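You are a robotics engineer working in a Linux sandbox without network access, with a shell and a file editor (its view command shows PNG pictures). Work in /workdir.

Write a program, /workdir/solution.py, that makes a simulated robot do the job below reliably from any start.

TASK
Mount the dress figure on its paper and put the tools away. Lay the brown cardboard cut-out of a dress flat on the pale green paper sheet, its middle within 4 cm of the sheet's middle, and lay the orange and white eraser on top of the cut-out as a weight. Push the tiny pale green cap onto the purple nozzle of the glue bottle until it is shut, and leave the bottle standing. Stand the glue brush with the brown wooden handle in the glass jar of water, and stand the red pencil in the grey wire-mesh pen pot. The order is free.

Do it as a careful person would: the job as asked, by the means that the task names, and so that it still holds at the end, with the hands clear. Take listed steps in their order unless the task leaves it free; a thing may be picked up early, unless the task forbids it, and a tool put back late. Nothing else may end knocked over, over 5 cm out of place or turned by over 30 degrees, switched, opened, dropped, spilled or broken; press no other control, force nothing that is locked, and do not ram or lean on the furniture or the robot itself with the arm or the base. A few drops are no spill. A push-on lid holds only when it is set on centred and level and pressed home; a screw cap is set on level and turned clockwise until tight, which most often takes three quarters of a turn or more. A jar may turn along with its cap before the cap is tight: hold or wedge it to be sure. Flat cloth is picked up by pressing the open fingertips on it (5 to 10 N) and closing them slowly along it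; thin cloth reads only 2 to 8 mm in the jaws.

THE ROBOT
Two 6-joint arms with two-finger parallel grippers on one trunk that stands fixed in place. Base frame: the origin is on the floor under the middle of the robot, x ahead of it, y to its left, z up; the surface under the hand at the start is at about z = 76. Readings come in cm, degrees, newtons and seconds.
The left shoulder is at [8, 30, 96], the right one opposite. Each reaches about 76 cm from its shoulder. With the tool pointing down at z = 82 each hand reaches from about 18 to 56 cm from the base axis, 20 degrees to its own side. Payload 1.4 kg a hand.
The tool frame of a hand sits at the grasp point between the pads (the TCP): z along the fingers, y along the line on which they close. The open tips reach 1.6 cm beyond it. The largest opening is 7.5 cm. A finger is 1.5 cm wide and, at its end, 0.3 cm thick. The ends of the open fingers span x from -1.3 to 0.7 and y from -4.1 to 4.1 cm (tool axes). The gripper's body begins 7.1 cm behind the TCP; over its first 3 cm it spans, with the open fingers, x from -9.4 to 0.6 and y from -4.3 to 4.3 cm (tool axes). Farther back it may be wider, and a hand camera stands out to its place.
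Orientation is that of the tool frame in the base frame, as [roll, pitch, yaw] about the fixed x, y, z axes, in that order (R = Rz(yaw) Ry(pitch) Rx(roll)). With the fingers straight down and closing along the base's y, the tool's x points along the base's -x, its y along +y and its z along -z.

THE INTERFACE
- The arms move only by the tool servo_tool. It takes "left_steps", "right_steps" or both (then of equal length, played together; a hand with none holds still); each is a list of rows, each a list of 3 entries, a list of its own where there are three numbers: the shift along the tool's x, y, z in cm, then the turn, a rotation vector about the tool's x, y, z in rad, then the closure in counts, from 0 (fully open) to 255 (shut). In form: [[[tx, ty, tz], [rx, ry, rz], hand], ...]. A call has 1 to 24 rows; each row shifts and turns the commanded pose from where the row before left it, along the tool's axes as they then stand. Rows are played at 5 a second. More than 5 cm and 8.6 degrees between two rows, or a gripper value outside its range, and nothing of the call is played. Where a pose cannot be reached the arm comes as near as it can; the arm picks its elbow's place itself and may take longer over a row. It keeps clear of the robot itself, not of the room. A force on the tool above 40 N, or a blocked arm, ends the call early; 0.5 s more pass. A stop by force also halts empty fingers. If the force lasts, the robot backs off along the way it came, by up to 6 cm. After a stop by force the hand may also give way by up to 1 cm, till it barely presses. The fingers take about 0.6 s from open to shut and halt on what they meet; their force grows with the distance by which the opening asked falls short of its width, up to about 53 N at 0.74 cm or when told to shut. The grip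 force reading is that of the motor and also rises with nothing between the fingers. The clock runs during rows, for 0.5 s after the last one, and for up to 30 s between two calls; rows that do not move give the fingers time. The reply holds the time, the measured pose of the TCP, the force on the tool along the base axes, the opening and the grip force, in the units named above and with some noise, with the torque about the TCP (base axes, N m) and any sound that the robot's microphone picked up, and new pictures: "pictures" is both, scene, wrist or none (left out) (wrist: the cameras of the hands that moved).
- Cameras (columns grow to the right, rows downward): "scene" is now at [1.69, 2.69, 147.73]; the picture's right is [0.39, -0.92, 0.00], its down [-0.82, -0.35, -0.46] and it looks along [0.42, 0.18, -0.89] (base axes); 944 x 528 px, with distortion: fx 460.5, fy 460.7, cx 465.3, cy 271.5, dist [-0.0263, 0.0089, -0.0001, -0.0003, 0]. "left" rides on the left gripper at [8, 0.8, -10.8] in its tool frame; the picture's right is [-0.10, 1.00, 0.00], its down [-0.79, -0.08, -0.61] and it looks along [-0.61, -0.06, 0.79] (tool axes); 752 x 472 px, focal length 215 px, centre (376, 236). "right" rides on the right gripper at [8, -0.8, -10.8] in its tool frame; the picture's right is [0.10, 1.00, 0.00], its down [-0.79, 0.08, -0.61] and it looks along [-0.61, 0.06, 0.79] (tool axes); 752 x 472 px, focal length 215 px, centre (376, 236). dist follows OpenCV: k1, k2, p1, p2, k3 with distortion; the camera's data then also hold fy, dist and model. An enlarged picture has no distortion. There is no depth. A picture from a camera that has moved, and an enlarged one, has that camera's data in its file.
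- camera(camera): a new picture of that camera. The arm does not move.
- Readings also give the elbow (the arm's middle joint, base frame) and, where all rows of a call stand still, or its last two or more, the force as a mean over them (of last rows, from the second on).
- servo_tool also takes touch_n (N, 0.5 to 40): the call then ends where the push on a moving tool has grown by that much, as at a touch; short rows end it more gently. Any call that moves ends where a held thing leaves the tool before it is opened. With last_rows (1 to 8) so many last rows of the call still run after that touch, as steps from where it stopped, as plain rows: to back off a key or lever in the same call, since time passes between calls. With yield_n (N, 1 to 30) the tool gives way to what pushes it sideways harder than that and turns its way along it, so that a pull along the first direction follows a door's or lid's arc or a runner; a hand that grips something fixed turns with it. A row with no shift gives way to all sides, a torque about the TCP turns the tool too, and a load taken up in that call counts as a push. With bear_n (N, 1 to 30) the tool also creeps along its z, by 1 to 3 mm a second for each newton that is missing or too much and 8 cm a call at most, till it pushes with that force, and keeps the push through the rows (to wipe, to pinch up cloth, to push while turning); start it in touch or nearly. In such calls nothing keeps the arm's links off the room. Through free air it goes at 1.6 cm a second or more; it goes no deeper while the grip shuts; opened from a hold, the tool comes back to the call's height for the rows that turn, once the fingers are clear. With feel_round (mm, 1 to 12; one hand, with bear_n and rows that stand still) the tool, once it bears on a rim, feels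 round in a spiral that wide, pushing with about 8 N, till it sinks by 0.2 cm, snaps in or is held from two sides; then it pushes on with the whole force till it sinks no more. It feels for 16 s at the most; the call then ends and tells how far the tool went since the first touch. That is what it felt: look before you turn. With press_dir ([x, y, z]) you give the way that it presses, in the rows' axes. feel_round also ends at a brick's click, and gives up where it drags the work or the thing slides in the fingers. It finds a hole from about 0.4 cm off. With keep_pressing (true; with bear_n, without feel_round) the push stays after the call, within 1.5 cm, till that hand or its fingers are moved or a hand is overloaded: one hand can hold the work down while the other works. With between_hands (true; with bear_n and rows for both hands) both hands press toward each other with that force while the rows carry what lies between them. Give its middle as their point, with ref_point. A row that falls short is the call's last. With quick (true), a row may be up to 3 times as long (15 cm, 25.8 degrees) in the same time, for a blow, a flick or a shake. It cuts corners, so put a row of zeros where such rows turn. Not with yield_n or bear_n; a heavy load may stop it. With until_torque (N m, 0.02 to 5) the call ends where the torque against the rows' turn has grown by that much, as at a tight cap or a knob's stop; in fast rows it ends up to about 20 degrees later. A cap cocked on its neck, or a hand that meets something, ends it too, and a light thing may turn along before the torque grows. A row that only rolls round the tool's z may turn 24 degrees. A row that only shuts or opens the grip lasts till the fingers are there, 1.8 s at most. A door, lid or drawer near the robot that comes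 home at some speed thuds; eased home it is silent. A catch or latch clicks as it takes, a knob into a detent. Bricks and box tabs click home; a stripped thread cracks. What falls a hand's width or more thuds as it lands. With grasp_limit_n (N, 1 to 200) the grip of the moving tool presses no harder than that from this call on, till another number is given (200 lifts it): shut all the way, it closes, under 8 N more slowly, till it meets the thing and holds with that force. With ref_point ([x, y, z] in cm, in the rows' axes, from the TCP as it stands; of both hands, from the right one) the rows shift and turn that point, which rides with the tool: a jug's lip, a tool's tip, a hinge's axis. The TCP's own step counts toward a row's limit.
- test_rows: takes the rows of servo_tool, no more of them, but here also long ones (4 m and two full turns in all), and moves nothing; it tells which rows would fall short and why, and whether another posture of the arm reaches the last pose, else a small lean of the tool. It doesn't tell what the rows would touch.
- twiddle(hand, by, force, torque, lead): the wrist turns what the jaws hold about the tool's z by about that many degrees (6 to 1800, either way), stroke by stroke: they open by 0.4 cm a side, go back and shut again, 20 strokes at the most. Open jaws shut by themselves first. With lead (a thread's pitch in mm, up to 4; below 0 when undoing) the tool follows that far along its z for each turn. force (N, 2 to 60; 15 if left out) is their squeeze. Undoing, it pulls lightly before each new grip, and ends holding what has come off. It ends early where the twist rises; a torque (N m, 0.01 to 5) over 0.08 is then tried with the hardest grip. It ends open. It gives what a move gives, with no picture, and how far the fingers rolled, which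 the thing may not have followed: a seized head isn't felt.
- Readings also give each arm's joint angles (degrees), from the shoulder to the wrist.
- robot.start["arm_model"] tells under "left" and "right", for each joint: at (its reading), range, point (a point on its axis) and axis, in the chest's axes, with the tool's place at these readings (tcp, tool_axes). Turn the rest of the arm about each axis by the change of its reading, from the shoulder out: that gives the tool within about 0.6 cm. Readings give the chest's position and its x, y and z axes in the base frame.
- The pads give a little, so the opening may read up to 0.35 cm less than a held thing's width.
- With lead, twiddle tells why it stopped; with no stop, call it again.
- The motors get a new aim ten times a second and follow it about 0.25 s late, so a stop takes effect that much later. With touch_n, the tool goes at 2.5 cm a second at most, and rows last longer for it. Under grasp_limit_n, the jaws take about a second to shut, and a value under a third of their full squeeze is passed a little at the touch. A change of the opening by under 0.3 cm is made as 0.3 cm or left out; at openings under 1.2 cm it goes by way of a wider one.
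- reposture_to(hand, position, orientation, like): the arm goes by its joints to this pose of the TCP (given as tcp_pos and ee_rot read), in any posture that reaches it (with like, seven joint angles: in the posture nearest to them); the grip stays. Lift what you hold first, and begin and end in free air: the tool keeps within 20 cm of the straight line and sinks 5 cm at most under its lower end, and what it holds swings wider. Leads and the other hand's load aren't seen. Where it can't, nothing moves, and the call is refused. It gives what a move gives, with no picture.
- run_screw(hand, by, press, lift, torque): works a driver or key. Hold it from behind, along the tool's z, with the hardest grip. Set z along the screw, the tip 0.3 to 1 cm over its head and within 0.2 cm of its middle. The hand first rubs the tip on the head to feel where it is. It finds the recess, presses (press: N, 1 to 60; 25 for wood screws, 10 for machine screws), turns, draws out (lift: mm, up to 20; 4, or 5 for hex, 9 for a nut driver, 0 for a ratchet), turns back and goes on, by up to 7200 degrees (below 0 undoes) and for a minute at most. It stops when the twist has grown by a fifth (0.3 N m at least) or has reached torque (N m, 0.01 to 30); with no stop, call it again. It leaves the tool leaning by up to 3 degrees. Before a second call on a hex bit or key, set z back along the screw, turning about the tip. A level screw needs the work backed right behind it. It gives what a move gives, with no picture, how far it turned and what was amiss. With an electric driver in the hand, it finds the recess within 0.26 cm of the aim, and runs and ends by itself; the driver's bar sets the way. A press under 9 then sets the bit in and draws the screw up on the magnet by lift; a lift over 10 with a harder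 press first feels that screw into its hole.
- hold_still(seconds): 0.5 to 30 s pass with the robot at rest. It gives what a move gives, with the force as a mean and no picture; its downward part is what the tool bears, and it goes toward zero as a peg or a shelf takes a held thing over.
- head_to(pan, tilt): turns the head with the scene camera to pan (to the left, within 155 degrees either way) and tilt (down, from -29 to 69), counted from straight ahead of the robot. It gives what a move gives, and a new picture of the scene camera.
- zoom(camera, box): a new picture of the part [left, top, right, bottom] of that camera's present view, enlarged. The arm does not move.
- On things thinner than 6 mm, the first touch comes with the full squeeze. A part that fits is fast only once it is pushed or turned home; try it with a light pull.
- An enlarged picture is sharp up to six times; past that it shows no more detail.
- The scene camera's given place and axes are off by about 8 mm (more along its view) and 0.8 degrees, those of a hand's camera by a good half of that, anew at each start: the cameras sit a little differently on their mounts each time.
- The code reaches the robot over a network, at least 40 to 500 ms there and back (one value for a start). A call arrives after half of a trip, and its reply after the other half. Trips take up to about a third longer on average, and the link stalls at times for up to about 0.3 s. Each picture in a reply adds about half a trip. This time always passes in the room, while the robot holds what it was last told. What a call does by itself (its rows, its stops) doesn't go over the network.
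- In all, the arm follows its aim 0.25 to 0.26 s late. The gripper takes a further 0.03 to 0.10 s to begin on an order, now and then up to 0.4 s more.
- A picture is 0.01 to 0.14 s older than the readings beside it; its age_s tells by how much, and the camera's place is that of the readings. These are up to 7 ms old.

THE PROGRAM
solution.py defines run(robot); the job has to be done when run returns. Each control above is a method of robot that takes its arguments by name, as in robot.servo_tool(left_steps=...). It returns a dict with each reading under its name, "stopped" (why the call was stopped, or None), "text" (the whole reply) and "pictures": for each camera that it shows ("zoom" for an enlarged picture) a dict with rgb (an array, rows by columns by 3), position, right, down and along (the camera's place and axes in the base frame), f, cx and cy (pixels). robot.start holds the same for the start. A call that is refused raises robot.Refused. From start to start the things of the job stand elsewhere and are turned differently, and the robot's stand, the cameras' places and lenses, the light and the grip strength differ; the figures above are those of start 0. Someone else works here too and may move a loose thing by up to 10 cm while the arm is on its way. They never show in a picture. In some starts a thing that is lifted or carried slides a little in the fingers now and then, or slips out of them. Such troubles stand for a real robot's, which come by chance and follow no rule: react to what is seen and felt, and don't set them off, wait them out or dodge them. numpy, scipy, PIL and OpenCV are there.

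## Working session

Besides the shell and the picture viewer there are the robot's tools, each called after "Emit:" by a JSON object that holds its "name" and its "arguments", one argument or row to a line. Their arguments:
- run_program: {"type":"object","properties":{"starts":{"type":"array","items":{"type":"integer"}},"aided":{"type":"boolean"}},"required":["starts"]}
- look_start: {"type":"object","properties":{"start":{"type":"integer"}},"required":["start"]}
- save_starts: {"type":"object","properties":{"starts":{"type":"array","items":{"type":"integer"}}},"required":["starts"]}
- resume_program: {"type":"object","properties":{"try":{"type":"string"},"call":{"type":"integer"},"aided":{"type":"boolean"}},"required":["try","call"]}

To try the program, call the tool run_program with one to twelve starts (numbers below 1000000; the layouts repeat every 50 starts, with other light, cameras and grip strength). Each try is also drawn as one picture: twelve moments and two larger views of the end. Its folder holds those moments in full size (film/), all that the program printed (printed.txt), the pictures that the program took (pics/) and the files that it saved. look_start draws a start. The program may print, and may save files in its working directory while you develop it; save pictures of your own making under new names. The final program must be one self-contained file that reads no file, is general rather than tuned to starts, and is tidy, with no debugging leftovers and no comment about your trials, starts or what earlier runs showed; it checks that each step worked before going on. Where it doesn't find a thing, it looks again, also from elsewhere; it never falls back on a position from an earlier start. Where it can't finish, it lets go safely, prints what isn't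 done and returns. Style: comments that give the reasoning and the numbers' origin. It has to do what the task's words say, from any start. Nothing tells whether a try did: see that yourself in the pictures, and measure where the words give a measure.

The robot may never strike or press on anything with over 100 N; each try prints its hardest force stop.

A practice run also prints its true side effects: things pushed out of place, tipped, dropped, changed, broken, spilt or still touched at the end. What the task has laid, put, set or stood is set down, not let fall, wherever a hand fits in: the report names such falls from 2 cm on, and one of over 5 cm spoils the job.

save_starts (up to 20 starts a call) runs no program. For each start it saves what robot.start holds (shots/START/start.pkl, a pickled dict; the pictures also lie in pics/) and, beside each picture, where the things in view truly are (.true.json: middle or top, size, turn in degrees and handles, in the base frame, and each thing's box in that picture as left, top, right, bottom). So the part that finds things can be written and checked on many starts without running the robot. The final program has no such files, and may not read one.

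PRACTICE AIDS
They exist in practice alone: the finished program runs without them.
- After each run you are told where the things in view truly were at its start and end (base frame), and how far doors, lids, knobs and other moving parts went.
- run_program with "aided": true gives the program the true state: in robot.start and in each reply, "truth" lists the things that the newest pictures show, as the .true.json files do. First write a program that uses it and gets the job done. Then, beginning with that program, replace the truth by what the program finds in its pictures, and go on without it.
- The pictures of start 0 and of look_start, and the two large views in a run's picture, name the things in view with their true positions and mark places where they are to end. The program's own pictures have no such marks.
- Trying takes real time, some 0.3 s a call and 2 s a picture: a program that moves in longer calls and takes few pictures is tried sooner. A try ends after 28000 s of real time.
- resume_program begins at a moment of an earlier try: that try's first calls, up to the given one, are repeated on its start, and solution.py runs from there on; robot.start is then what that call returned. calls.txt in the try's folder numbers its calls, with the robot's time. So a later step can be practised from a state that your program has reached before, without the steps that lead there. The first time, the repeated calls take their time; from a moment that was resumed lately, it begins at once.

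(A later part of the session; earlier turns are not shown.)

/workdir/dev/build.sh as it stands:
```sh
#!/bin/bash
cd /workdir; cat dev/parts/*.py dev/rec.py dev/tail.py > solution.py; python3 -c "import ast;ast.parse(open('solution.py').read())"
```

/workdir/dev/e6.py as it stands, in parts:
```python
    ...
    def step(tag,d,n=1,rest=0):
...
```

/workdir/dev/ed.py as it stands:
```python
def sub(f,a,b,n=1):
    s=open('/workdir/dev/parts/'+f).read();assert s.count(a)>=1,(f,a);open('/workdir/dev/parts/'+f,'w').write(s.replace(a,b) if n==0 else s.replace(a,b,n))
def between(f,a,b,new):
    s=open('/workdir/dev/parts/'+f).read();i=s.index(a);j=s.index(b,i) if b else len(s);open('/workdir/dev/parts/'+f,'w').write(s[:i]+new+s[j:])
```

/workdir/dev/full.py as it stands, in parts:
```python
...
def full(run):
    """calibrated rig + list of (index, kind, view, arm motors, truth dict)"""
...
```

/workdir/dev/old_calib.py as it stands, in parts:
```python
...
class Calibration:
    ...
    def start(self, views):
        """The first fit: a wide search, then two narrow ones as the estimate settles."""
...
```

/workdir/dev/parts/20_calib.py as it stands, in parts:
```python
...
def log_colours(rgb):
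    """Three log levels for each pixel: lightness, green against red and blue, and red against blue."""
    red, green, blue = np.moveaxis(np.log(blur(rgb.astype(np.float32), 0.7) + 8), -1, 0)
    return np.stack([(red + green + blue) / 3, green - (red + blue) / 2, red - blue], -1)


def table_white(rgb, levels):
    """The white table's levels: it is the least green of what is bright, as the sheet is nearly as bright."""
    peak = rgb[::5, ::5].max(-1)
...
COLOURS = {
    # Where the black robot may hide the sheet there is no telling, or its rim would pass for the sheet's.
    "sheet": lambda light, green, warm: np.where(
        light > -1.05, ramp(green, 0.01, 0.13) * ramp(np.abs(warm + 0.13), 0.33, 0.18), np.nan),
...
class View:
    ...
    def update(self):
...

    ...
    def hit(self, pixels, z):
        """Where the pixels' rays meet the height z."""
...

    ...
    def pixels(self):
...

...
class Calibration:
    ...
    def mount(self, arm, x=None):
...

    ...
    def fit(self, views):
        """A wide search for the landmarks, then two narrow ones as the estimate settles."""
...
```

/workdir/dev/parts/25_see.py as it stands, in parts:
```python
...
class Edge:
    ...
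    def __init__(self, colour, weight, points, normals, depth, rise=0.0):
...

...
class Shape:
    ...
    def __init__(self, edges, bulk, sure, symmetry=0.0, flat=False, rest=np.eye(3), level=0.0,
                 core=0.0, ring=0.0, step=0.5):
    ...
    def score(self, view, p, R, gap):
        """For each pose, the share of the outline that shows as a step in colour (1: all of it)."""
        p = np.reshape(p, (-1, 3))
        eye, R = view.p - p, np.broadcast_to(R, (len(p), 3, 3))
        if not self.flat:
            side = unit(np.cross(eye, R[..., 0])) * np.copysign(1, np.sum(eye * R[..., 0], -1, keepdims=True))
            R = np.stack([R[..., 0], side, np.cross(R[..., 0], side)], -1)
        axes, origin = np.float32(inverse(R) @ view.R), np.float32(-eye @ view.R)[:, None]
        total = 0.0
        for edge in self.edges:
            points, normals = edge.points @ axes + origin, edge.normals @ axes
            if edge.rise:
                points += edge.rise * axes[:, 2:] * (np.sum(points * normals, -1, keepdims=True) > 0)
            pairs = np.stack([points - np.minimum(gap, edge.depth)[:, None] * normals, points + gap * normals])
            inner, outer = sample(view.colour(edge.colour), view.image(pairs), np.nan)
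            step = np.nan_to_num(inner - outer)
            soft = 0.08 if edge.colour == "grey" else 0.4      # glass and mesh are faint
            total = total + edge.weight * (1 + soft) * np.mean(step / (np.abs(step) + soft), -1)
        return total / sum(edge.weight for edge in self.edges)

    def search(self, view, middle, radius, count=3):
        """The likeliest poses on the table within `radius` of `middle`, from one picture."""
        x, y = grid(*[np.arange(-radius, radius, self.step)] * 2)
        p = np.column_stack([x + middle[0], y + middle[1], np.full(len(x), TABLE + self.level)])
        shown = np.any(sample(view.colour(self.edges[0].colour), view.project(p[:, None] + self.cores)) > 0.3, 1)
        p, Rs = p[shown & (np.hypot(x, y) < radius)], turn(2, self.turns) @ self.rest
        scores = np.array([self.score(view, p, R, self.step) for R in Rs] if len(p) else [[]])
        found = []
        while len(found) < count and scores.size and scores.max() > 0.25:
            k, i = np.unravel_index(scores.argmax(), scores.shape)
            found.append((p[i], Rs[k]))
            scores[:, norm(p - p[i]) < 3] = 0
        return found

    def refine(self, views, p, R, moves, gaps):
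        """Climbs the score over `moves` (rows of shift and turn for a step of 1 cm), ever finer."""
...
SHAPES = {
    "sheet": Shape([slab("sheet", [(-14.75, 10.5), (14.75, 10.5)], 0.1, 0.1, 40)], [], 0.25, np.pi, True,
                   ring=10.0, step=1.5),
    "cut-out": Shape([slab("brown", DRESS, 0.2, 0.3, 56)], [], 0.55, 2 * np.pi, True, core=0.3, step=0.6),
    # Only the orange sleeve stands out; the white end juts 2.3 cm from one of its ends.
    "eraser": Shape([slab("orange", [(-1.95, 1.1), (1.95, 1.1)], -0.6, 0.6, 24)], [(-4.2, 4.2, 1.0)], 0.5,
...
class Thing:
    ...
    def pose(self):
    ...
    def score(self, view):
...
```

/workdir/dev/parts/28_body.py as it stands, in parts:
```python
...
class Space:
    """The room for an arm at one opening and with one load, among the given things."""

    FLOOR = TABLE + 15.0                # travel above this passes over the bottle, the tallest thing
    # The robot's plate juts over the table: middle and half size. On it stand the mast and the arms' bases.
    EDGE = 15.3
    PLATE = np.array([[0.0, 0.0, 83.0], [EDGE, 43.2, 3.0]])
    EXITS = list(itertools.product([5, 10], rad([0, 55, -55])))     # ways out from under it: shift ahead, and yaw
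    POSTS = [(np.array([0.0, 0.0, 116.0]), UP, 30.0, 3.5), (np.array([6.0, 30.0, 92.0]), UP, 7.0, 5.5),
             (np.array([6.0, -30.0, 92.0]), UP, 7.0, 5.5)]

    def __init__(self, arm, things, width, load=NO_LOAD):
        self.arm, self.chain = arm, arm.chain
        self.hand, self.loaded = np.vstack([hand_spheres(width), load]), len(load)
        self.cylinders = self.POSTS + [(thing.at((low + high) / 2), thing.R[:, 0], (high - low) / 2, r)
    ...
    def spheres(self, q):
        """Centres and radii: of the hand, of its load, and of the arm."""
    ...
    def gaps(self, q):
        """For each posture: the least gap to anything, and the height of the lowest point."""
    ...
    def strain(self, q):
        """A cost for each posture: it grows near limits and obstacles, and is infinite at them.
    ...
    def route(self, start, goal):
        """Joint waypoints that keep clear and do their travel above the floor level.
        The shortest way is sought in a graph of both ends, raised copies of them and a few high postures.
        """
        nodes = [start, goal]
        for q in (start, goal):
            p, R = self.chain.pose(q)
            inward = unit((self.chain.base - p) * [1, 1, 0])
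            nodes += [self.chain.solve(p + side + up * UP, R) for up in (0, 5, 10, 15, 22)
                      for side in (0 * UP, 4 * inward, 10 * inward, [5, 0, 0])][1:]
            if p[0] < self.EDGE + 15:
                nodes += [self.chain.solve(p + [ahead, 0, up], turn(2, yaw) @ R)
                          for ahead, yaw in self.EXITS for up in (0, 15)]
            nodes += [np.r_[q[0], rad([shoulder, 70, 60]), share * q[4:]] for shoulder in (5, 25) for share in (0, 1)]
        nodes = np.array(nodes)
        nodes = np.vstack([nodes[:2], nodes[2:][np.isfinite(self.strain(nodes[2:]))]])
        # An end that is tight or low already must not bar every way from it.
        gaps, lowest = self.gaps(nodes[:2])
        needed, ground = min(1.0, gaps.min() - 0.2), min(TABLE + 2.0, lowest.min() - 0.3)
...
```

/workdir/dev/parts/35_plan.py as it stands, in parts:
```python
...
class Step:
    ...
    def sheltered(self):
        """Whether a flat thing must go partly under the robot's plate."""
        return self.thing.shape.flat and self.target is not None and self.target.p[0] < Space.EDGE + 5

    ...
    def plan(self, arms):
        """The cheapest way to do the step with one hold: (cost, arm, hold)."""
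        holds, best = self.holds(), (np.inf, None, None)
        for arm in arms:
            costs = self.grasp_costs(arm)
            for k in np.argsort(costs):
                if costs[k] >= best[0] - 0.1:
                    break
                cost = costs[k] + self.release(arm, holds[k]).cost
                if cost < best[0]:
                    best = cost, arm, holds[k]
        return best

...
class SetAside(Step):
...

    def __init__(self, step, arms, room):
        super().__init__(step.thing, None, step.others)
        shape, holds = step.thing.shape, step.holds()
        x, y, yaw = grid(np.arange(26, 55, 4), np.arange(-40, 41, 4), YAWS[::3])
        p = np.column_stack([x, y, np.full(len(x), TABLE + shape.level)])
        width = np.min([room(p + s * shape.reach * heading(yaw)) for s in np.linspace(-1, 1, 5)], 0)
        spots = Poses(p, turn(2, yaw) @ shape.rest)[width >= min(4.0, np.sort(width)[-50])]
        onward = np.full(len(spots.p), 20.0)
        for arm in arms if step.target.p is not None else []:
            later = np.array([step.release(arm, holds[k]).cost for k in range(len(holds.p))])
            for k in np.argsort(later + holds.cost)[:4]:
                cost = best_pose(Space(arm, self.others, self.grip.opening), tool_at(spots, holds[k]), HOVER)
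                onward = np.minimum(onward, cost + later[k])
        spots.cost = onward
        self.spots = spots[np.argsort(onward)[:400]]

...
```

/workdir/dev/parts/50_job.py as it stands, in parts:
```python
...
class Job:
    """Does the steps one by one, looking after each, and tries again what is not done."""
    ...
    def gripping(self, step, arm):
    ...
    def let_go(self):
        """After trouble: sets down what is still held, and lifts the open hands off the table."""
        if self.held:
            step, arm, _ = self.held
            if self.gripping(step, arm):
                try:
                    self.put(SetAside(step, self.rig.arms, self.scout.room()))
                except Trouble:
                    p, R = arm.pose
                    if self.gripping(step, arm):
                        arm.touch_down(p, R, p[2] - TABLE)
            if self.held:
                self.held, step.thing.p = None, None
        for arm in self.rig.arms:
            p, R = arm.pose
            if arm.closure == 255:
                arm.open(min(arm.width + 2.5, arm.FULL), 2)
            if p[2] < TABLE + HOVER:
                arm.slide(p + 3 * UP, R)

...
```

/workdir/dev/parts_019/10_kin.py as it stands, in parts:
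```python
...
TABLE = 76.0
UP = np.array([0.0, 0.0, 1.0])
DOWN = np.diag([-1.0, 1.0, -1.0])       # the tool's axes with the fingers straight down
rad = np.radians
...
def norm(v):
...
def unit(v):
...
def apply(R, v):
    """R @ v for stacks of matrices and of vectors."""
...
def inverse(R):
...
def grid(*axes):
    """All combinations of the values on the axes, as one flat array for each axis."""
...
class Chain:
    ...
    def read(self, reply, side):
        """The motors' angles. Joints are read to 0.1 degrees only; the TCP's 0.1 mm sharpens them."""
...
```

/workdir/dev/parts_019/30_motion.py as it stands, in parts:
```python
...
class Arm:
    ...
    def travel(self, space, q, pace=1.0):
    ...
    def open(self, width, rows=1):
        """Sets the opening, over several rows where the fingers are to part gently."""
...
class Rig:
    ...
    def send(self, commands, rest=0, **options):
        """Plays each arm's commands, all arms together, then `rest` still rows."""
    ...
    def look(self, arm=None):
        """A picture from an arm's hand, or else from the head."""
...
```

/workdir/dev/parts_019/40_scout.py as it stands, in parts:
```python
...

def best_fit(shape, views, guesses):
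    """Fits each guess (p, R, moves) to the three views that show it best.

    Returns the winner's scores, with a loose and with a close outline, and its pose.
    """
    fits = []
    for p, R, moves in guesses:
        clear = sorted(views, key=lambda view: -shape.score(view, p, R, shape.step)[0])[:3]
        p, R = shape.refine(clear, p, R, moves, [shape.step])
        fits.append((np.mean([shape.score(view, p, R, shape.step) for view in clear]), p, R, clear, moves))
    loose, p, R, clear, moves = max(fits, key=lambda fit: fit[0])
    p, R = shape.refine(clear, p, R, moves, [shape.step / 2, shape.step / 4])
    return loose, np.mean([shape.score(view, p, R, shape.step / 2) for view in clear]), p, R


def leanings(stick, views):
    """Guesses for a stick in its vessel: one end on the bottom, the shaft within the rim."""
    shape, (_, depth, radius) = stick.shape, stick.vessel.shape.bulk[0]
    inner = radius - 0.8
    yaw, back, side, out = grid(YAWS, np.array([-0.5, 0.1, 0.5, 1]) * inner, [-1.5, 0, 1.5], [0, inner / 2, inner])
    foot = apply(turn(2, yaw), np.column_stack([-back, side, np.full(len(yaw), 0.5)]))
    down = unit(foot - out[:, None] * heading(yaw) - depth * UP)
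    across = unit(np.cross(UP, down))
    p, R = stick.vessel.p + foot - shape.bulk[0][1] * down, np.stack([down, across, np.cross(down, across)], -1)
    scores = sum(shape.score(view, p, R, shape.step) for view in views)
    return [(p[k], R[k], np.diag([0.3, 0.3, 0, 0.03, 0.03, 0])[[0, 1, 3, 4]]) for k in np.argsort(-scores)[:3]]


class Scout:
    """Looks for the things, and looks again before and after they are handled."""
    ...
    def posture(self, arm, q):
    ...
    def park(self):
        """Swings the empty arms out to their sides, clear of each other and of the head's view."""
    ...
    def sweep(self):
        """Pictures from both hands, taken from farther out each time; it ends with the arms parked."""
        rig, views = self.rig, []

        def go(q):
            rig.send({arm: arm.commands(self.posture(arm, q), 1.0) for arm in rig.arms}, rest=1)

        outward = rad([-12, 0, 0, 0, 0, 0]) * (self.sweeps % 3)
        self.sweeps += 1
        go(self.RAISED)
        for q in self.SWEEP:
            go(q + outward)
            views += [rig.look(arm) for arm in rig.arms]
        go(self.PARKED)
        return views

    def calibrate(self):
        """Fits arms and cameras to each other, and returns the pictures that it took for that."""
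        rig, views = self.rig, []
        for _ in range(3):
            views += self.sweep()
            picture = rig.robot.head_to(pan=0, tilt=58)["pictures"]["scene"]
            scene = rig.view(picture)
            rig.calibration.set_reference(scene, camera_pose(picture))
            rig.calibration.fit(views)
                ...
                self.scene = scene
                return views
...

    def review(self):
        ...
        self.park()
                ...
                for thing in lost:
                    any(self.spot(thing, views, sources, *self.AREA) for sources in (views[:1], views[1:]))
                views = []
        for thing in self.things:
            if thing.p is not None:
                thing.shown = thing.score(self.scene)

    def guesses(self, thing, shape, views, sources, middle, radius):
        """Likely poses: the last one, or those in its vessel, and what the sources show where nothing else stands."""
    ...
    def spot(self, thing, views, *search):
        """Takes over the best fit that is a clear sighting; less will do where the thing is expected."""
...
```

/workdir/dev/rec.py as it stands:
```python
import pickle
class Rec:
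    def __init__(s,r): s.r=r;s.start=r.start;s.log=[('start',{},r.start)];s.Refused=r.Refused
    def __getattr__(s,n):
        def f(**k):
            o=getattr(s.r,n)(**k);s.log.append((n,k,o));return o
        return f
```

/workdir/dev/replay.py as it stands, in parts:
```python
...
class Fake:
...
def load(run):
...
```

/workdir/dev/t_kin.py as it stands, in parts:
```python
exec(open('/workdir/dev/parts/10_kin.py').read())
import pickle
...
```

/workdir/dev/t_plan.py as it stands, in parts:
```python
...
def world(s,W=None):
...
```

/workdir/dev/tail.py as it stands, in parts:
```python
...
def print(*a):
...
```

View /tmp/m.png

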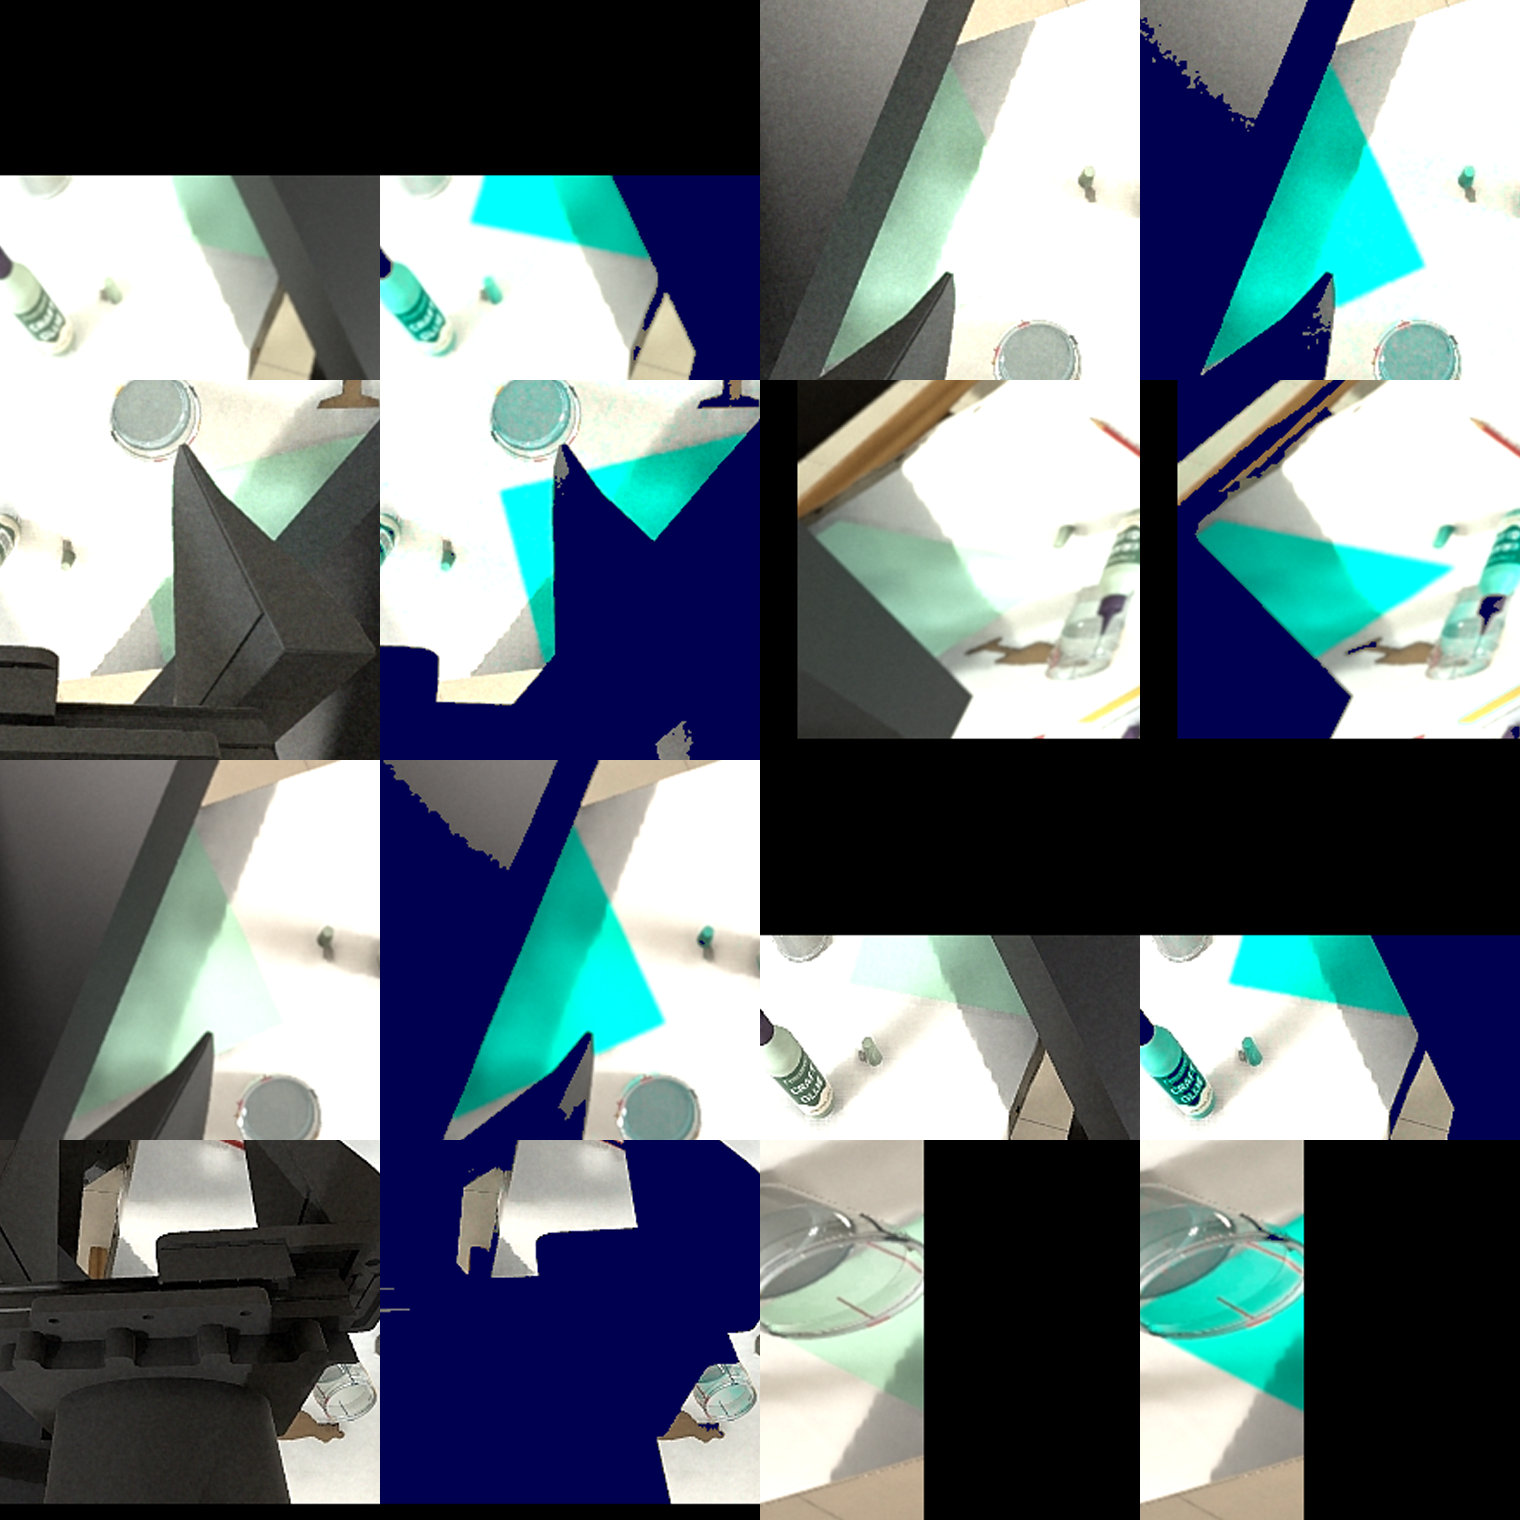

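```bash
cd /workdir; cat > /tmp/e.py <<'E'
exec(open('/workdir/dev/ed.py').read())
sub('25_see.py','''            total = total + edge.weight * (1 + soft) * np.mean(step / (np.abs(step) + soft), -1)
''','''            # Of the sheet only a corner may show: then it is where it plainly is not that tells its long side.
            missing = 0.7 * (inner < 0.2) if edge.colour == "sheet" else 0
            total = total + edge.weight * np.mean((1 + soft) * step / (np.abs(step) + soft) - missing, -1)
''')
sub('25_see.py','0.1, 0.1, 40)], [], 0.25','0.1, 0.1, 80)], [], 0.25')
sub('25_see.py','scores.max() > 0.25:','scores.max() > min(0.25, 0.7 * self.sure):')
between('40_scout.py','def best_fit','def leanings','''def best_fit(shape, views, guesses, last):
    """Fits each guess (p, R, moves) to the three views that show it best.

    All views vote for the winner; a near tie goes to the one that lies like the `last` attitude.
    Returns its scores, with a loose and with a close outline, and its pose.
    """
    fits = []
    for p, R, moves in guesses:
        clear = sorted(views, key=lambda view: -shape.score(view, p, R, shape.step)[0])[:3]
        p, R = shape.refine(clear, p, R, moves, [shape.step])
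        alike = 0 if last is None else abs(R[:, 0] @ last[:, 0])
        fits.append((sum(shape.score(view, p, R, shape.step)[0] for view in views) + 0.05 * alike, p, R, clear, moves))
    _, p, R, clear, moves = max(fits, key=lambda fit: fit[0])
    loose = np.mean([shape.score(view, p, R, shape.step) for view in clear])
    p, R = shape.refine(clear, p, R, moves, [shape.step / 2, shape.step / 4])
    return loose, np.mean([shape.score(view, p, R, shape.step / 2) for view in clear]), p, R


''')
sub('40_scout.py','best_fit(shape, views, guesses)\n                expected','best_fit(shape, views, guesses, thing.R)\n                expected')
sub('35_plan.py','''    def __init__(self, step, arms, room):
        super().__init__(step.thing, None, step.others)
''','''    def __init__(self, step, arms, room):
        super().__init__(step.thing, None, step.others)
        arms = arms if step.target and step.target.p is not None else []
''')
sub('35_plan.py','for arm in arms if step.target.p is not None else []:','for arm in arms:')
sub('50_job.py','''            step, arm, _ = self.held
            if self.gripping(step, arm):
                try:''','''            step, arm, _ = self.held
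            self.rig.send({arm: [arm.command]}, rest=3)         # jaws that have lost their thing need time to shut
            if self.gripping(step, arm):
                try:''')
E
python3 /tmp/e.py; cat > dev/t1.py <<'E'
exec(open('/workdir/dev/full.py').read())
S=SHAPES['sheet']
for run,lay in (('021_start29',29),('009_start79',29),('021_start27',27),('008_start27',27),('018_start269',19),('019_start296',46),('017_start203',3)):
    try: rig,out,log=full(run)
    except Exception as e: print(run,e);continue
    W=world(lay)
    V=[o[2] for o in out if o[1] in('left','right')][:10]+[[o[2] for o in out if o[1]=='scene'][0]]
    for v in V: v.update()
    print(run,W['sheet'].p)
    for src in (V[-1:],):
        G=[(p,R,S.slides) for v in src for p,R in S.search(v,*Scout.AREA)]
        F=sorted([best_fit(S,V,[g],None) for g in G],key=lambda f:-f[0])
        for f in F: print('   ',round(float(f[0]),2),f[2][:2].round(1),np.array([S.score(v,f[2],f[3],1.5)[0] for v in V]),sum(S.score(v,f[2],f[3],1.5)[0] for v in V))
E
python3 dev/t1.py
```

```text
021_start29 [ 12.1  -21.85  76.  ]
    0.39 [ 11.  -21.6] [0.   0.   0.24 0.25 0.   0.36 0.17 0.   0.45 0.14 0.3 ] 1.9071547036245469
    0.37 [ 10.9 -15.6] [0.   0.   0.24 0.16 0.   0.35 0.16 0.   0.42 0.13 0.29] 1.737710093788337
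    0.37 [ 10.9 -15.6] [0.   0.   0.24 0.16 0.   0.35 0.16 0.   0.42 0.13 0.29] 1.737710093788337
009_start79 [ 12.1  -21.85  76.  ]
    0.39 [ 11.4 -21.5] [0.   0.   0.28 0.25 0.34 0.   0.   0.2  0.22 0.44 0.3 ] 2.0233785780519247
    0.38 [ 11.3 -15.5] [0.   0.   0.16 0.23 0.34 0.   0.   0.2  0.21 0.42 0.29] 1.845017234943807
    0.37 [ 11.3 -15.5] [0.   0.   0.16 0.23 0.34 0.   0.   0.2  0.2  0.43 0.3 ] 1.8489769188314678
021_start27 [ 15.62 -25.4   76.  ]
    0.43 [ 15.4 -25.3] [0.   0.   0.   0.27 0.04 0.42 0.25 0.   0.4  0.26 0.39] 2.0341029155440626
    0.38 [ 15.3 -19.2] [ 0.    0.   -0.    0.17  0.03  0.37  0.25  0.    0.32  0.26  0.4 ] 1.7988292265194468
    0.34 [ 15.2 -19.3] [0.   0.   0.01 0.19 0.03 0.37 0.25 0.   0.33 0.26 0.39] 1.823852879689075
008_start27 [ 15.62 -25.4   76.  ]
    0.46 [ 15.3 -25.2] [0.   0.   0.27 0.   0.37 0.45 0.41 0.04 0.   0.24 0.39] 2.173011351302266
    0.43 [ 15.3 -25.3] [0.   0.   0.27 0.   0.4  0.45 0.41 0.04 0.   0.24 0.39] 2.1884967978298664
    0.4 [ 15.3 -19.2] [ 0.    0.    0.17 -0.01  0.28  0.4   0.37  0.02  0.    0.24  0.39] 1.84912994416547
018_start269 [ 39.  -11.9  76. ]
    0.9 [ 39.2 -12.5] [0.23 0.5  0.6  0.87 0.23 0.79 0.39 0.26 0.5  0.72 0.96] 6.05760809686326
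    0.71 [ 39.2 -12.6] [0.22 0.5  0.6  0.87 0.23 0.8  0.4  0.26 0.52 0.72 0.96] 6.095714898523875
    0.33 [35.  -8.1] [ 0.23  0.29  0.25  0.25 -0.06  0.11  0.29  0.27 -0.02 -0.02  0.39] 1.9906020096031716
019_start296 [ 29.  -11.9  76. ]
    0.82 [ 29.4 -12.2] [0.09 0.3  0.62 0.93 0.29 0.76 0.28 0.03 0.78 0.61 0.69] 5.371701841800677
    0.7 [ 29.5 -12.3] [0.09 0.31 0.62 0.96 0.29 0.76 0.27 0.03 0.79 0.61 0.71] 5.430196728264127
    0.39 [ 25.4 -17. ] [0.   0.24 0.18 0.22 0.   0.39 0.22 0.   0.25 0.34 0.42] 2.2476510371745095
017_start203 [ 24.  -16.9  76. ]
    0.62 [ 23.5 -17.8] [0.   0.06 0.44 0.58 0.27 0.61 0.26 0.   0.45 0.54 0.61] 3.8079826691583722
    0.39 [ 19.1 -13.4] [0.   0.06 0.39 0.2  0.26 0.29 0.17 0.   0.36 0.38 0.36] 2.4797362706072454
    0.36 [ 19.3 -22.5] [0.   0.01 0.17 0.17 0.   0.38 0.22 0.   0.25 0.29 0.37] 1.8876220703547004
```

```bash
cd /workdir; cat > /tmp/e.py <<'E'
exec(open('/workdir/dev/ed.py').read())
between('40_scout.py','    fits = []\n    for p, R, moves in guesses','    p, R = shape.refine(clear, p, R, moves, [shape.step / 2','''    def scores(p, R):
        return np.array([shape.score(view, p, R, shape.step)[0] for view in views])

    def clearest(p, R):
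        return [views[k] for k in np.argsort(-scores(p, R))[:3]]

    fits = [(*shape.refine(clearest(p, R), p, R, moves, [shape.step]), moves) for p, R, moves in guesses]
    alike = [0 if last is None else abs(R[:, 0] @ last[:, 0]) for _, R, _ in fits]
    p, R, moves = fits[np.argmax([scores(p, R).sum() for p, R, _ in fits] + 0.05 * np.array(alike))]
    clear, loose = clearest(p, R), np.sort(scores(p, R))[-3:].mean()
''')
sub('20_calib.py','''    # Where the black robot may hide the sheet there is no telling, or its rim would pass for the sheet's.
''','''    # Where a black hand may hide the sheet there is no telling, or its rim would pass for the sheet's.
''')
sub('20_calib.py','''.astype(np.float32)
        return self.maps[name]
''','''.astype(np.float32)
            if name == "sheet":         # nor behind the robot's plate, which may shine as brightly as the table
                behind = [self.hit(self.pixels(), z)[..., 0] < EDGE + 0.5 for z in PLATE_LEVELS]
                self.maps[name][np.any(behind, 0)] = np.nan
        return self.maps[name]
''')
sub('10_kin.py','''UP = np.array''','''EDGE, PLATE_LEVELS = 15.3, (80.0, 86.0)     # the plate that bears the arms juts over the table: its front and its faces
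UP = np.array''')
sub('28_body.py','''    # The robot's plate juts over the table: middle and half size. On it stand the mast and the arms' bases.
    EDGE = 15.3
    PLATE = np.array([[0.0, 0.0, 83.0], [EDGE, 43.2, 3.0]])''','''    # The robot's plate, by middle and half size. On it stand the mast and the arms' bases.
    PLATE = np.array([[0.0, 0.0, np.mean(PLATE_LEVELS)], [EDGE, 43.2, np.ptp(PLATE_LEVELS) / 2]])''')
sub('28_body.py','self.EDGE','EDGE',0);sub('35_plan.py','Space.EDGE','EDGE',0)
E
python3 /tmp/e.py; python3 dev/t1.py; dev/build.sh
```

```text
021_start29 [ 12.1  -21.85  76.  ]
    0.37 [ 11.  -21.6] [0.   0.   0.24 0.27 0.   0.36 0.16 0.   0.44 0.14 0.27] 1.875177734196186
    0.36 [ 10.9 -15.6] [0.   0.   0.22 0.28 0.   0.33 0.16 0.   0.42 0.13 0.26] 1.810536368484609
    0.36 [ 10.9 -15.5] [0.   0.   0.22 0.27 0.   0.34 0.16 0.   0.42 0.14 0.26] 1.8103911161562427
009_start79 [ 12.1  -21.85  76.  ]
    0.38 [ 11.4 -21.5] [0.   0.   0.27 0.24 0.34 0.   0.   0.2  0.22 0.44 0.27] 1.9831431958824397
    0.37 [ 11.3 -15.4] [0.   0.   0.27 0.24 0.35 0.   0.   0.2  0.22 0.42 0.29] 1.9867439587018456
    0.36 [ 11.3 -15.4] [0.   0.   0.27 0.24 0.35 0.   0.   0.2  0.22 0.42 0.29] 1.9867439587018456
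021_start27 [ 15.62 -25.4   76.  ]
    0.43 [ 15.4 -25.3] [0.   0.   0.   0.27 0.04 0.42 0.25 0.   0.4  0.26 0.39] 2.0341029155440626
    0.38 [ 15.3 -19.2] [ 0.    0.   -0.    0.24  0.03  0.37  0.25  0.    0.32  0.26  0.4 ] 1.8688292265194466
    0.36 [ 15.2 -19.3] [0.   0.   0.01 0.26 0.03 0.37 0.25 0.   0.33 0.26 0.39] 1.893852879689075
008_start27 [ 15.62 -25.4   76.  ]
    0.46 [ 15.4 -25.4] [0.   0.   0.27 0.   0.44 0.44 0.42 0.04 0.   0.24 0.39] 2.2406491935253143
    0.45 [ 15.4 -25.3] [0.   0.   0.27 0.   0.42 0.44 0.42 0.04 0.   0.24 0.39] 2.225032864930108
    0.4 [ 15.2 -19.3] [0.   0.   0.24 0.   0.41 0.41 0.37 0.02 0.   0.24 0.39] 2.0740502807479064
018_start269 [ 39.  -11.9  76. ]
    0.9 [ 39.2 -12.5] [0.23 0.5  0.6  0.87 0.23 0.79 0.39 0.26 0.5  0.72 0.96] 6.05760809686326
    0.88 [ 39.2 -12.5] [0.23 0.5  0.6  0.87 0.23 0.79 0.39 0.26 0.5  0.72 0.96] 6.05760809686326
    0.33 [35.  -8.1] [ 0.23  0.29  0.25  0.25 -0.06  0.11  0.29  0.27 -0.02 -0.02  0.39] 1.9906020096031716
019_start296 [ 29.  -11.9  76. ]
    0.88 [ 29.3 -12.1] [0.09 0.29 0.62 0.86 0.29 0.76 0.28 0.03 0.77 0.61 0.69] 5.285083659735391
    0.83 [ 29.3 -12.1] [0.09 0.3  0.62 0.88 0.29 0.76 0.28 0.03 0.77 0.61 0.69] 5.319055481627584
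    0.4 [ 25.3 -16.9] [0.   0.24 0.18 0.34 0.   0.39 0.22 0.   0.23 0.34 0.42] 2.3470367494711537
017_start203 [ 24.  -16.9  76. ]
    0.61 [ 23.5 -17.8] [0.   0.06 0.44 0.58 0.27 0.61 0.26 0.   0.45 0.54 0.6 ] 3.7958063186542126
    0.4 [ 19.1 -13.4] [0.   0.06 0.39 0.39 0.26 0.32 0.17 0.   0.36 0.38 0.36] 2.7066927721432874
    0.37 [ 19.3 -22.5] [0.   0.01 0.17 0.32 0.   0.41 0.22 0.   0.25 0.29 0.37] 2.0629186694342936
```

```bash
cd /workdir; cat > dev/t0.py <<'E'
src=open('/workdir/dev/t_plan.py').read().split("if __name__")[0];exec(src)
job=Job(Fake(pickle.load(open(f'/workdir/shots/29/start.pkl','rb'))));arm=job.rig.arms[0];S=job.scout;sp=Space(arm,[],7.5)
Q=np.array([S.posture(arm,q) for q in [S.RAISED,*S.SWEEP,S.PARKED]])
for a,b in zip(Q,Q[1:]):
    c,r=sp.spheres(np.linspace(a,b,20));z=(c[...,2]-r)[:,:-2];print('low',z.min().round(1),'end',z[-1].min().round(1),'ymin',(c[...,1]-r).min().round(1),'xmax',(c[...,0]+r).max().round())
q=np.column_stack(grid(*[rad(a) for a in (range(-30,21,10),range(20,71,10),range(20,90,10),range(-20,81,20),range(-80,81,20),range(-110,111,20))]))
p,R=arm.chain.pose(q);eye=p+apply(R,arm.mount[0]);ax=R@arm.mount[1]
x,y=grid(np.arange(3,15,1.),np.arange(-40,0,8.));P=np.c_[x,y,0*x+76]
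k=np.flatnonzero((eye[:,2]<108)&(eye[:,2]>97)&(eye[:,0]>45));q,eye,ax=q[k],eye[k],ax[k]
L=np.einsum('nij,nki->nkj',ax,P[None]-eye[:,None]);u=215*L[...,:2]/np.maximum(L[...,2:],1e-3)
vis=(np.abs(u[...,0])<340)&(u[...,1]>-210)&((u[...,1]<-30)|((np.abs(u[...,0])>200)&(u[...,1]<200)))&(x+(eye[:,:1]-x)*4/(eye[:,2:]-76)>15.8)
sc=vis.sum(1)+0.;k=np.argsort(-sc)[:3000];c,r=sp.spheres(q[k]);ok=((c[...,2]-r)[:,:-2].min(1)>97)&((c[...,1]-r).min(1)>5)&(sp.gaps(q[k])[0]>2)
for j in k[ok][:25]: print(sc[j],np.degrees(q[j]).round(),eye[j].round(),u[j].mean(0).round())
E
python3 dev/t0.py
```

```text
low 95.0 end 96.7 ymin 4.1 xmax 56.0
low 93.3 end 96.3 ymin 4.1 xmax 47.0
low 92.9 end 97.1 ymin 8.5 xmax 45.0
low 94.3 end 96.1 ymin 8.5 xmax 62.0
low 95.9 end 97.5 ymin 13.3 xmax 66.0
low 97.5 end 97.6 ymin 26.4 xmax 65.0
45.0 [10. 70. 20.  0. 80. 50.] [ 75.  38. 104.] [-254.   77.]
42.0 [10. 50. 50. 20. 80. 70.] [ 69.  37. 102.] [-270.   28.]
41.0 [ 0. 50. 50. 20. 80. 70.] [ 69.  26. 102.] [-257.    5.]
40.0 [ 20.  50.  60. -20.  80.  50.] [ 69.  49. 103.] [-259.   95.]
40.0 [20. 70. 20. 20. 80. 70.] [ 72.  50. 101.] [-233.   97.]
40.0 [20. 70. 20.  0. 80. 50.] [ 73.  50. 104.] [-264.  102.]
38.0 [ 0. 70. 20.  0. 80. 50.] [ 76.  26. 104.] [-248.   55.]
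37.0 [ 10.  50.  60. -20.  80.  50.] [ 71.  37. 103.] [-248.   69.]
36.0 [ 0. 50. 50. 20. 60. 70.] [ 70.  31. 101.] [-294.   93.]
35.0 [  0.  40.  60.  60.  80. 110.] [ 62.  26. 101.] [-199.  -30.]
35.0 [ 0. 50. 40. 60. 80. 90.] [ 64.  26. 102.] [-260.  -57.]
35.0 [20. 60. 20. 60. 80. 90.] [ 65.  48. 104.] [-270.   34.]
35.0 [10. 60. 30.  0. 80. 50.] [ 73.  38. 108.] [-272.   68.]
35.0 [ 10.  40.  70. -20.  80.  50.] [ 68.  37. 106.] [-262.   57.]
35.0 [ 0. 40. 60. 40. 80. 90.] [ 64.  26. 103.] [-229.  -18.]
35.0 [  0.  60.  20.  80.  80. 110.] [ 65.  26. 103.] [-210.  -24.]
35.0 [ 0. 60. 20. 60. 80. 90.] [ 68.  26. 104.] [-241.  -12.]
35.0 [20. 40. 60. 40. 80. 90.] [ 62.  46. 103.] [-260.   29.]
35.0 [ 0. 60. 30.  0. 80. 50.] [ 74.  26. 108.] [-267.   44.]
34.0 [  0.  40.  70. -20.  80.  50.] [ 68.  26. 106.] [-256.   32.]
34.0 [20. 50. 40. 60. 60. 90.] [ 60.  51. 101.] [-273.   52.]
34.0 [20. 60. 20. 60. 60. 90.] [ 64.  52. 104.] [-264.  100.]
34.0 [20. 60. 30. 20. 80. 70.] [ 70.  49. 105.] [-249.   88.]
33.0 [20. 50. 50. 20. 80. 70.] [ 67.  48. 102.] [-288.   53.]
32.0 [10. 70. 20. 20. 80. 70.] [ 75.  38. 101.] [-222.   74.]
```

```bash
cd /workdir; cat > /tmp/e.py <<'E'
exec(open('/workdir/dev/ed.py').read())
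sub('40_scout.py','''        outward = rad([-12, 0, 0, 0, 0, 0]) * (self.sweeps % 3)
''','''        # Later sweeps keep higher, as a stick may stand in its vessel by then.
        outward = rad([-12 * (self.sweeps % 3), -6 * min(self.sweeps, 1), 0, 0, 0, 0])
''')
sub('40_scout.py','''    def calibrate(self):''','''    def peek(self, arm, point):
        """A picture from low down that shows 10 cm in under the robot's plate, round a point."""
        space = Space(arm, self.things, arm.width)
        q = np.random.default_rng(0).uniform(arm.chain.low, arm.chain.high, (200000, 6))
        p, R = arm.chain.pose(q)
        eye = p + apply(R, arm.mount[0])
        sight = apply(inverse(R @ arm.mount[1]), unit(point - eye))
        under = (PLATE_LEVELS[0] - TABLE) * (eye[:, 0] - EDGE) / np.maximum(eye[:, 2] - PLATE_LEVELS[0], 1)
        good = (under > 10) & (sight[:, 2] > 0.8) & (sight[:, 1] < -0.25)      # the fingers fill the lower half
        q, distance = q[good], norm(point - eye[good])
        cost = np.where(space.gaps(q)[1] > TABLE + 10, distance + 10 * space.strain(q), np.inf)
        if not np.isfinite(cost).any():
            return []
        arm.travel(space, q[cost.argmin()])
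        view = self.rig.look(arm)
        self.park()
        return [view]

    def calibrate(self):''')
sub('40_scout.py','''                    any(self.spot(thing, views, sources, *self.AREA) for sources in (views[:1], views[1:]))
                views = []
''','''                    any(self.spot(thing, views, sources, *self.AREA) for sources in (views[:1], views[1:]))
                for thing in lost:
                    if thing.name == "sheet" and thing.p is not None and thing.p[0] < EDGE + 5:
                        low = [view for arm in self.rig.arms for view in self.peek(arm, thing.p)]
                        self.spot(thing, views + low, views[:1] + low, thing.p, self.MOVED)
                views = []
''')
E
python3 /tmp/e.py; dev/build.sh; cat > dev/t0.py <<'E'
src=open('/workdir/dev/t_plan.py').read().split("if __name__")[0];exec(src)
for s in (27,29):
  job=Job(Fake(pickle.load(open(f'/workdir/shots/{s}/start.pkl','rb'))));S=job.scout;W=world(s,{t.name:t for t in job.things})
  S.park=lambda:0;job.rig.look=lambda a:0
  for arm in job.rig.arms:
    def tr(sp,q):
        p,R=arm.chain.pose(q);print(arm.side,np.degrees(q).round(),p,p+R@arm.mount[0],sp.gaps(q),len(sp.route(S.posture(arm,S.PARKED),q)))
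    arm.travel=tr;t=time.time();S.peek(arm,W['sheet'].p);print(time.time()-t)
E
python3 dev/t0.py
```

```text
left [-24.  38.  83.  56.  65.  65.] [38.16  0.95 91.38] [41.1  13.84 88.9 ] (np.float64(8.280017180670383), np.float64(86.11841061029939)) 2
0.41178369522094727
0.1378154754638672
left [-10.  36.  88.  74.  65.  83.] [38.42 11.09 91.42] [39.67 24.24 88.87] (np.float64(9.618719952983497), np.float64(86.20034495251649)) 2
0.28374290466308594
0.13034534454345703
```

```bash
cd /workdir; wc -l dev/parts/*.py dev/rec.py dev/tail.py; cat dev/build.sh
```

```text
  163 dev/parts/10_kin.py
  298 dev/parts/20_calib.py
  183 dev/parts/25_see.py
  142 dev/parts/28_body.py
  206 dev/parts/30_motion.py
  341 dev/parts/35_plan.py
  223 dev/parts/40_scout.py
  189 dev/parts/50_job.py
    7 dev/rec.py
   42 dev/tail.py
 1794 total
#!/bin/bash
cd /workdir; cat dev/parts/*.py dev/rec.py dev/tail.py > solution.py; python3 -c "import ast;ast.parse(open('solution.py').read())"
```

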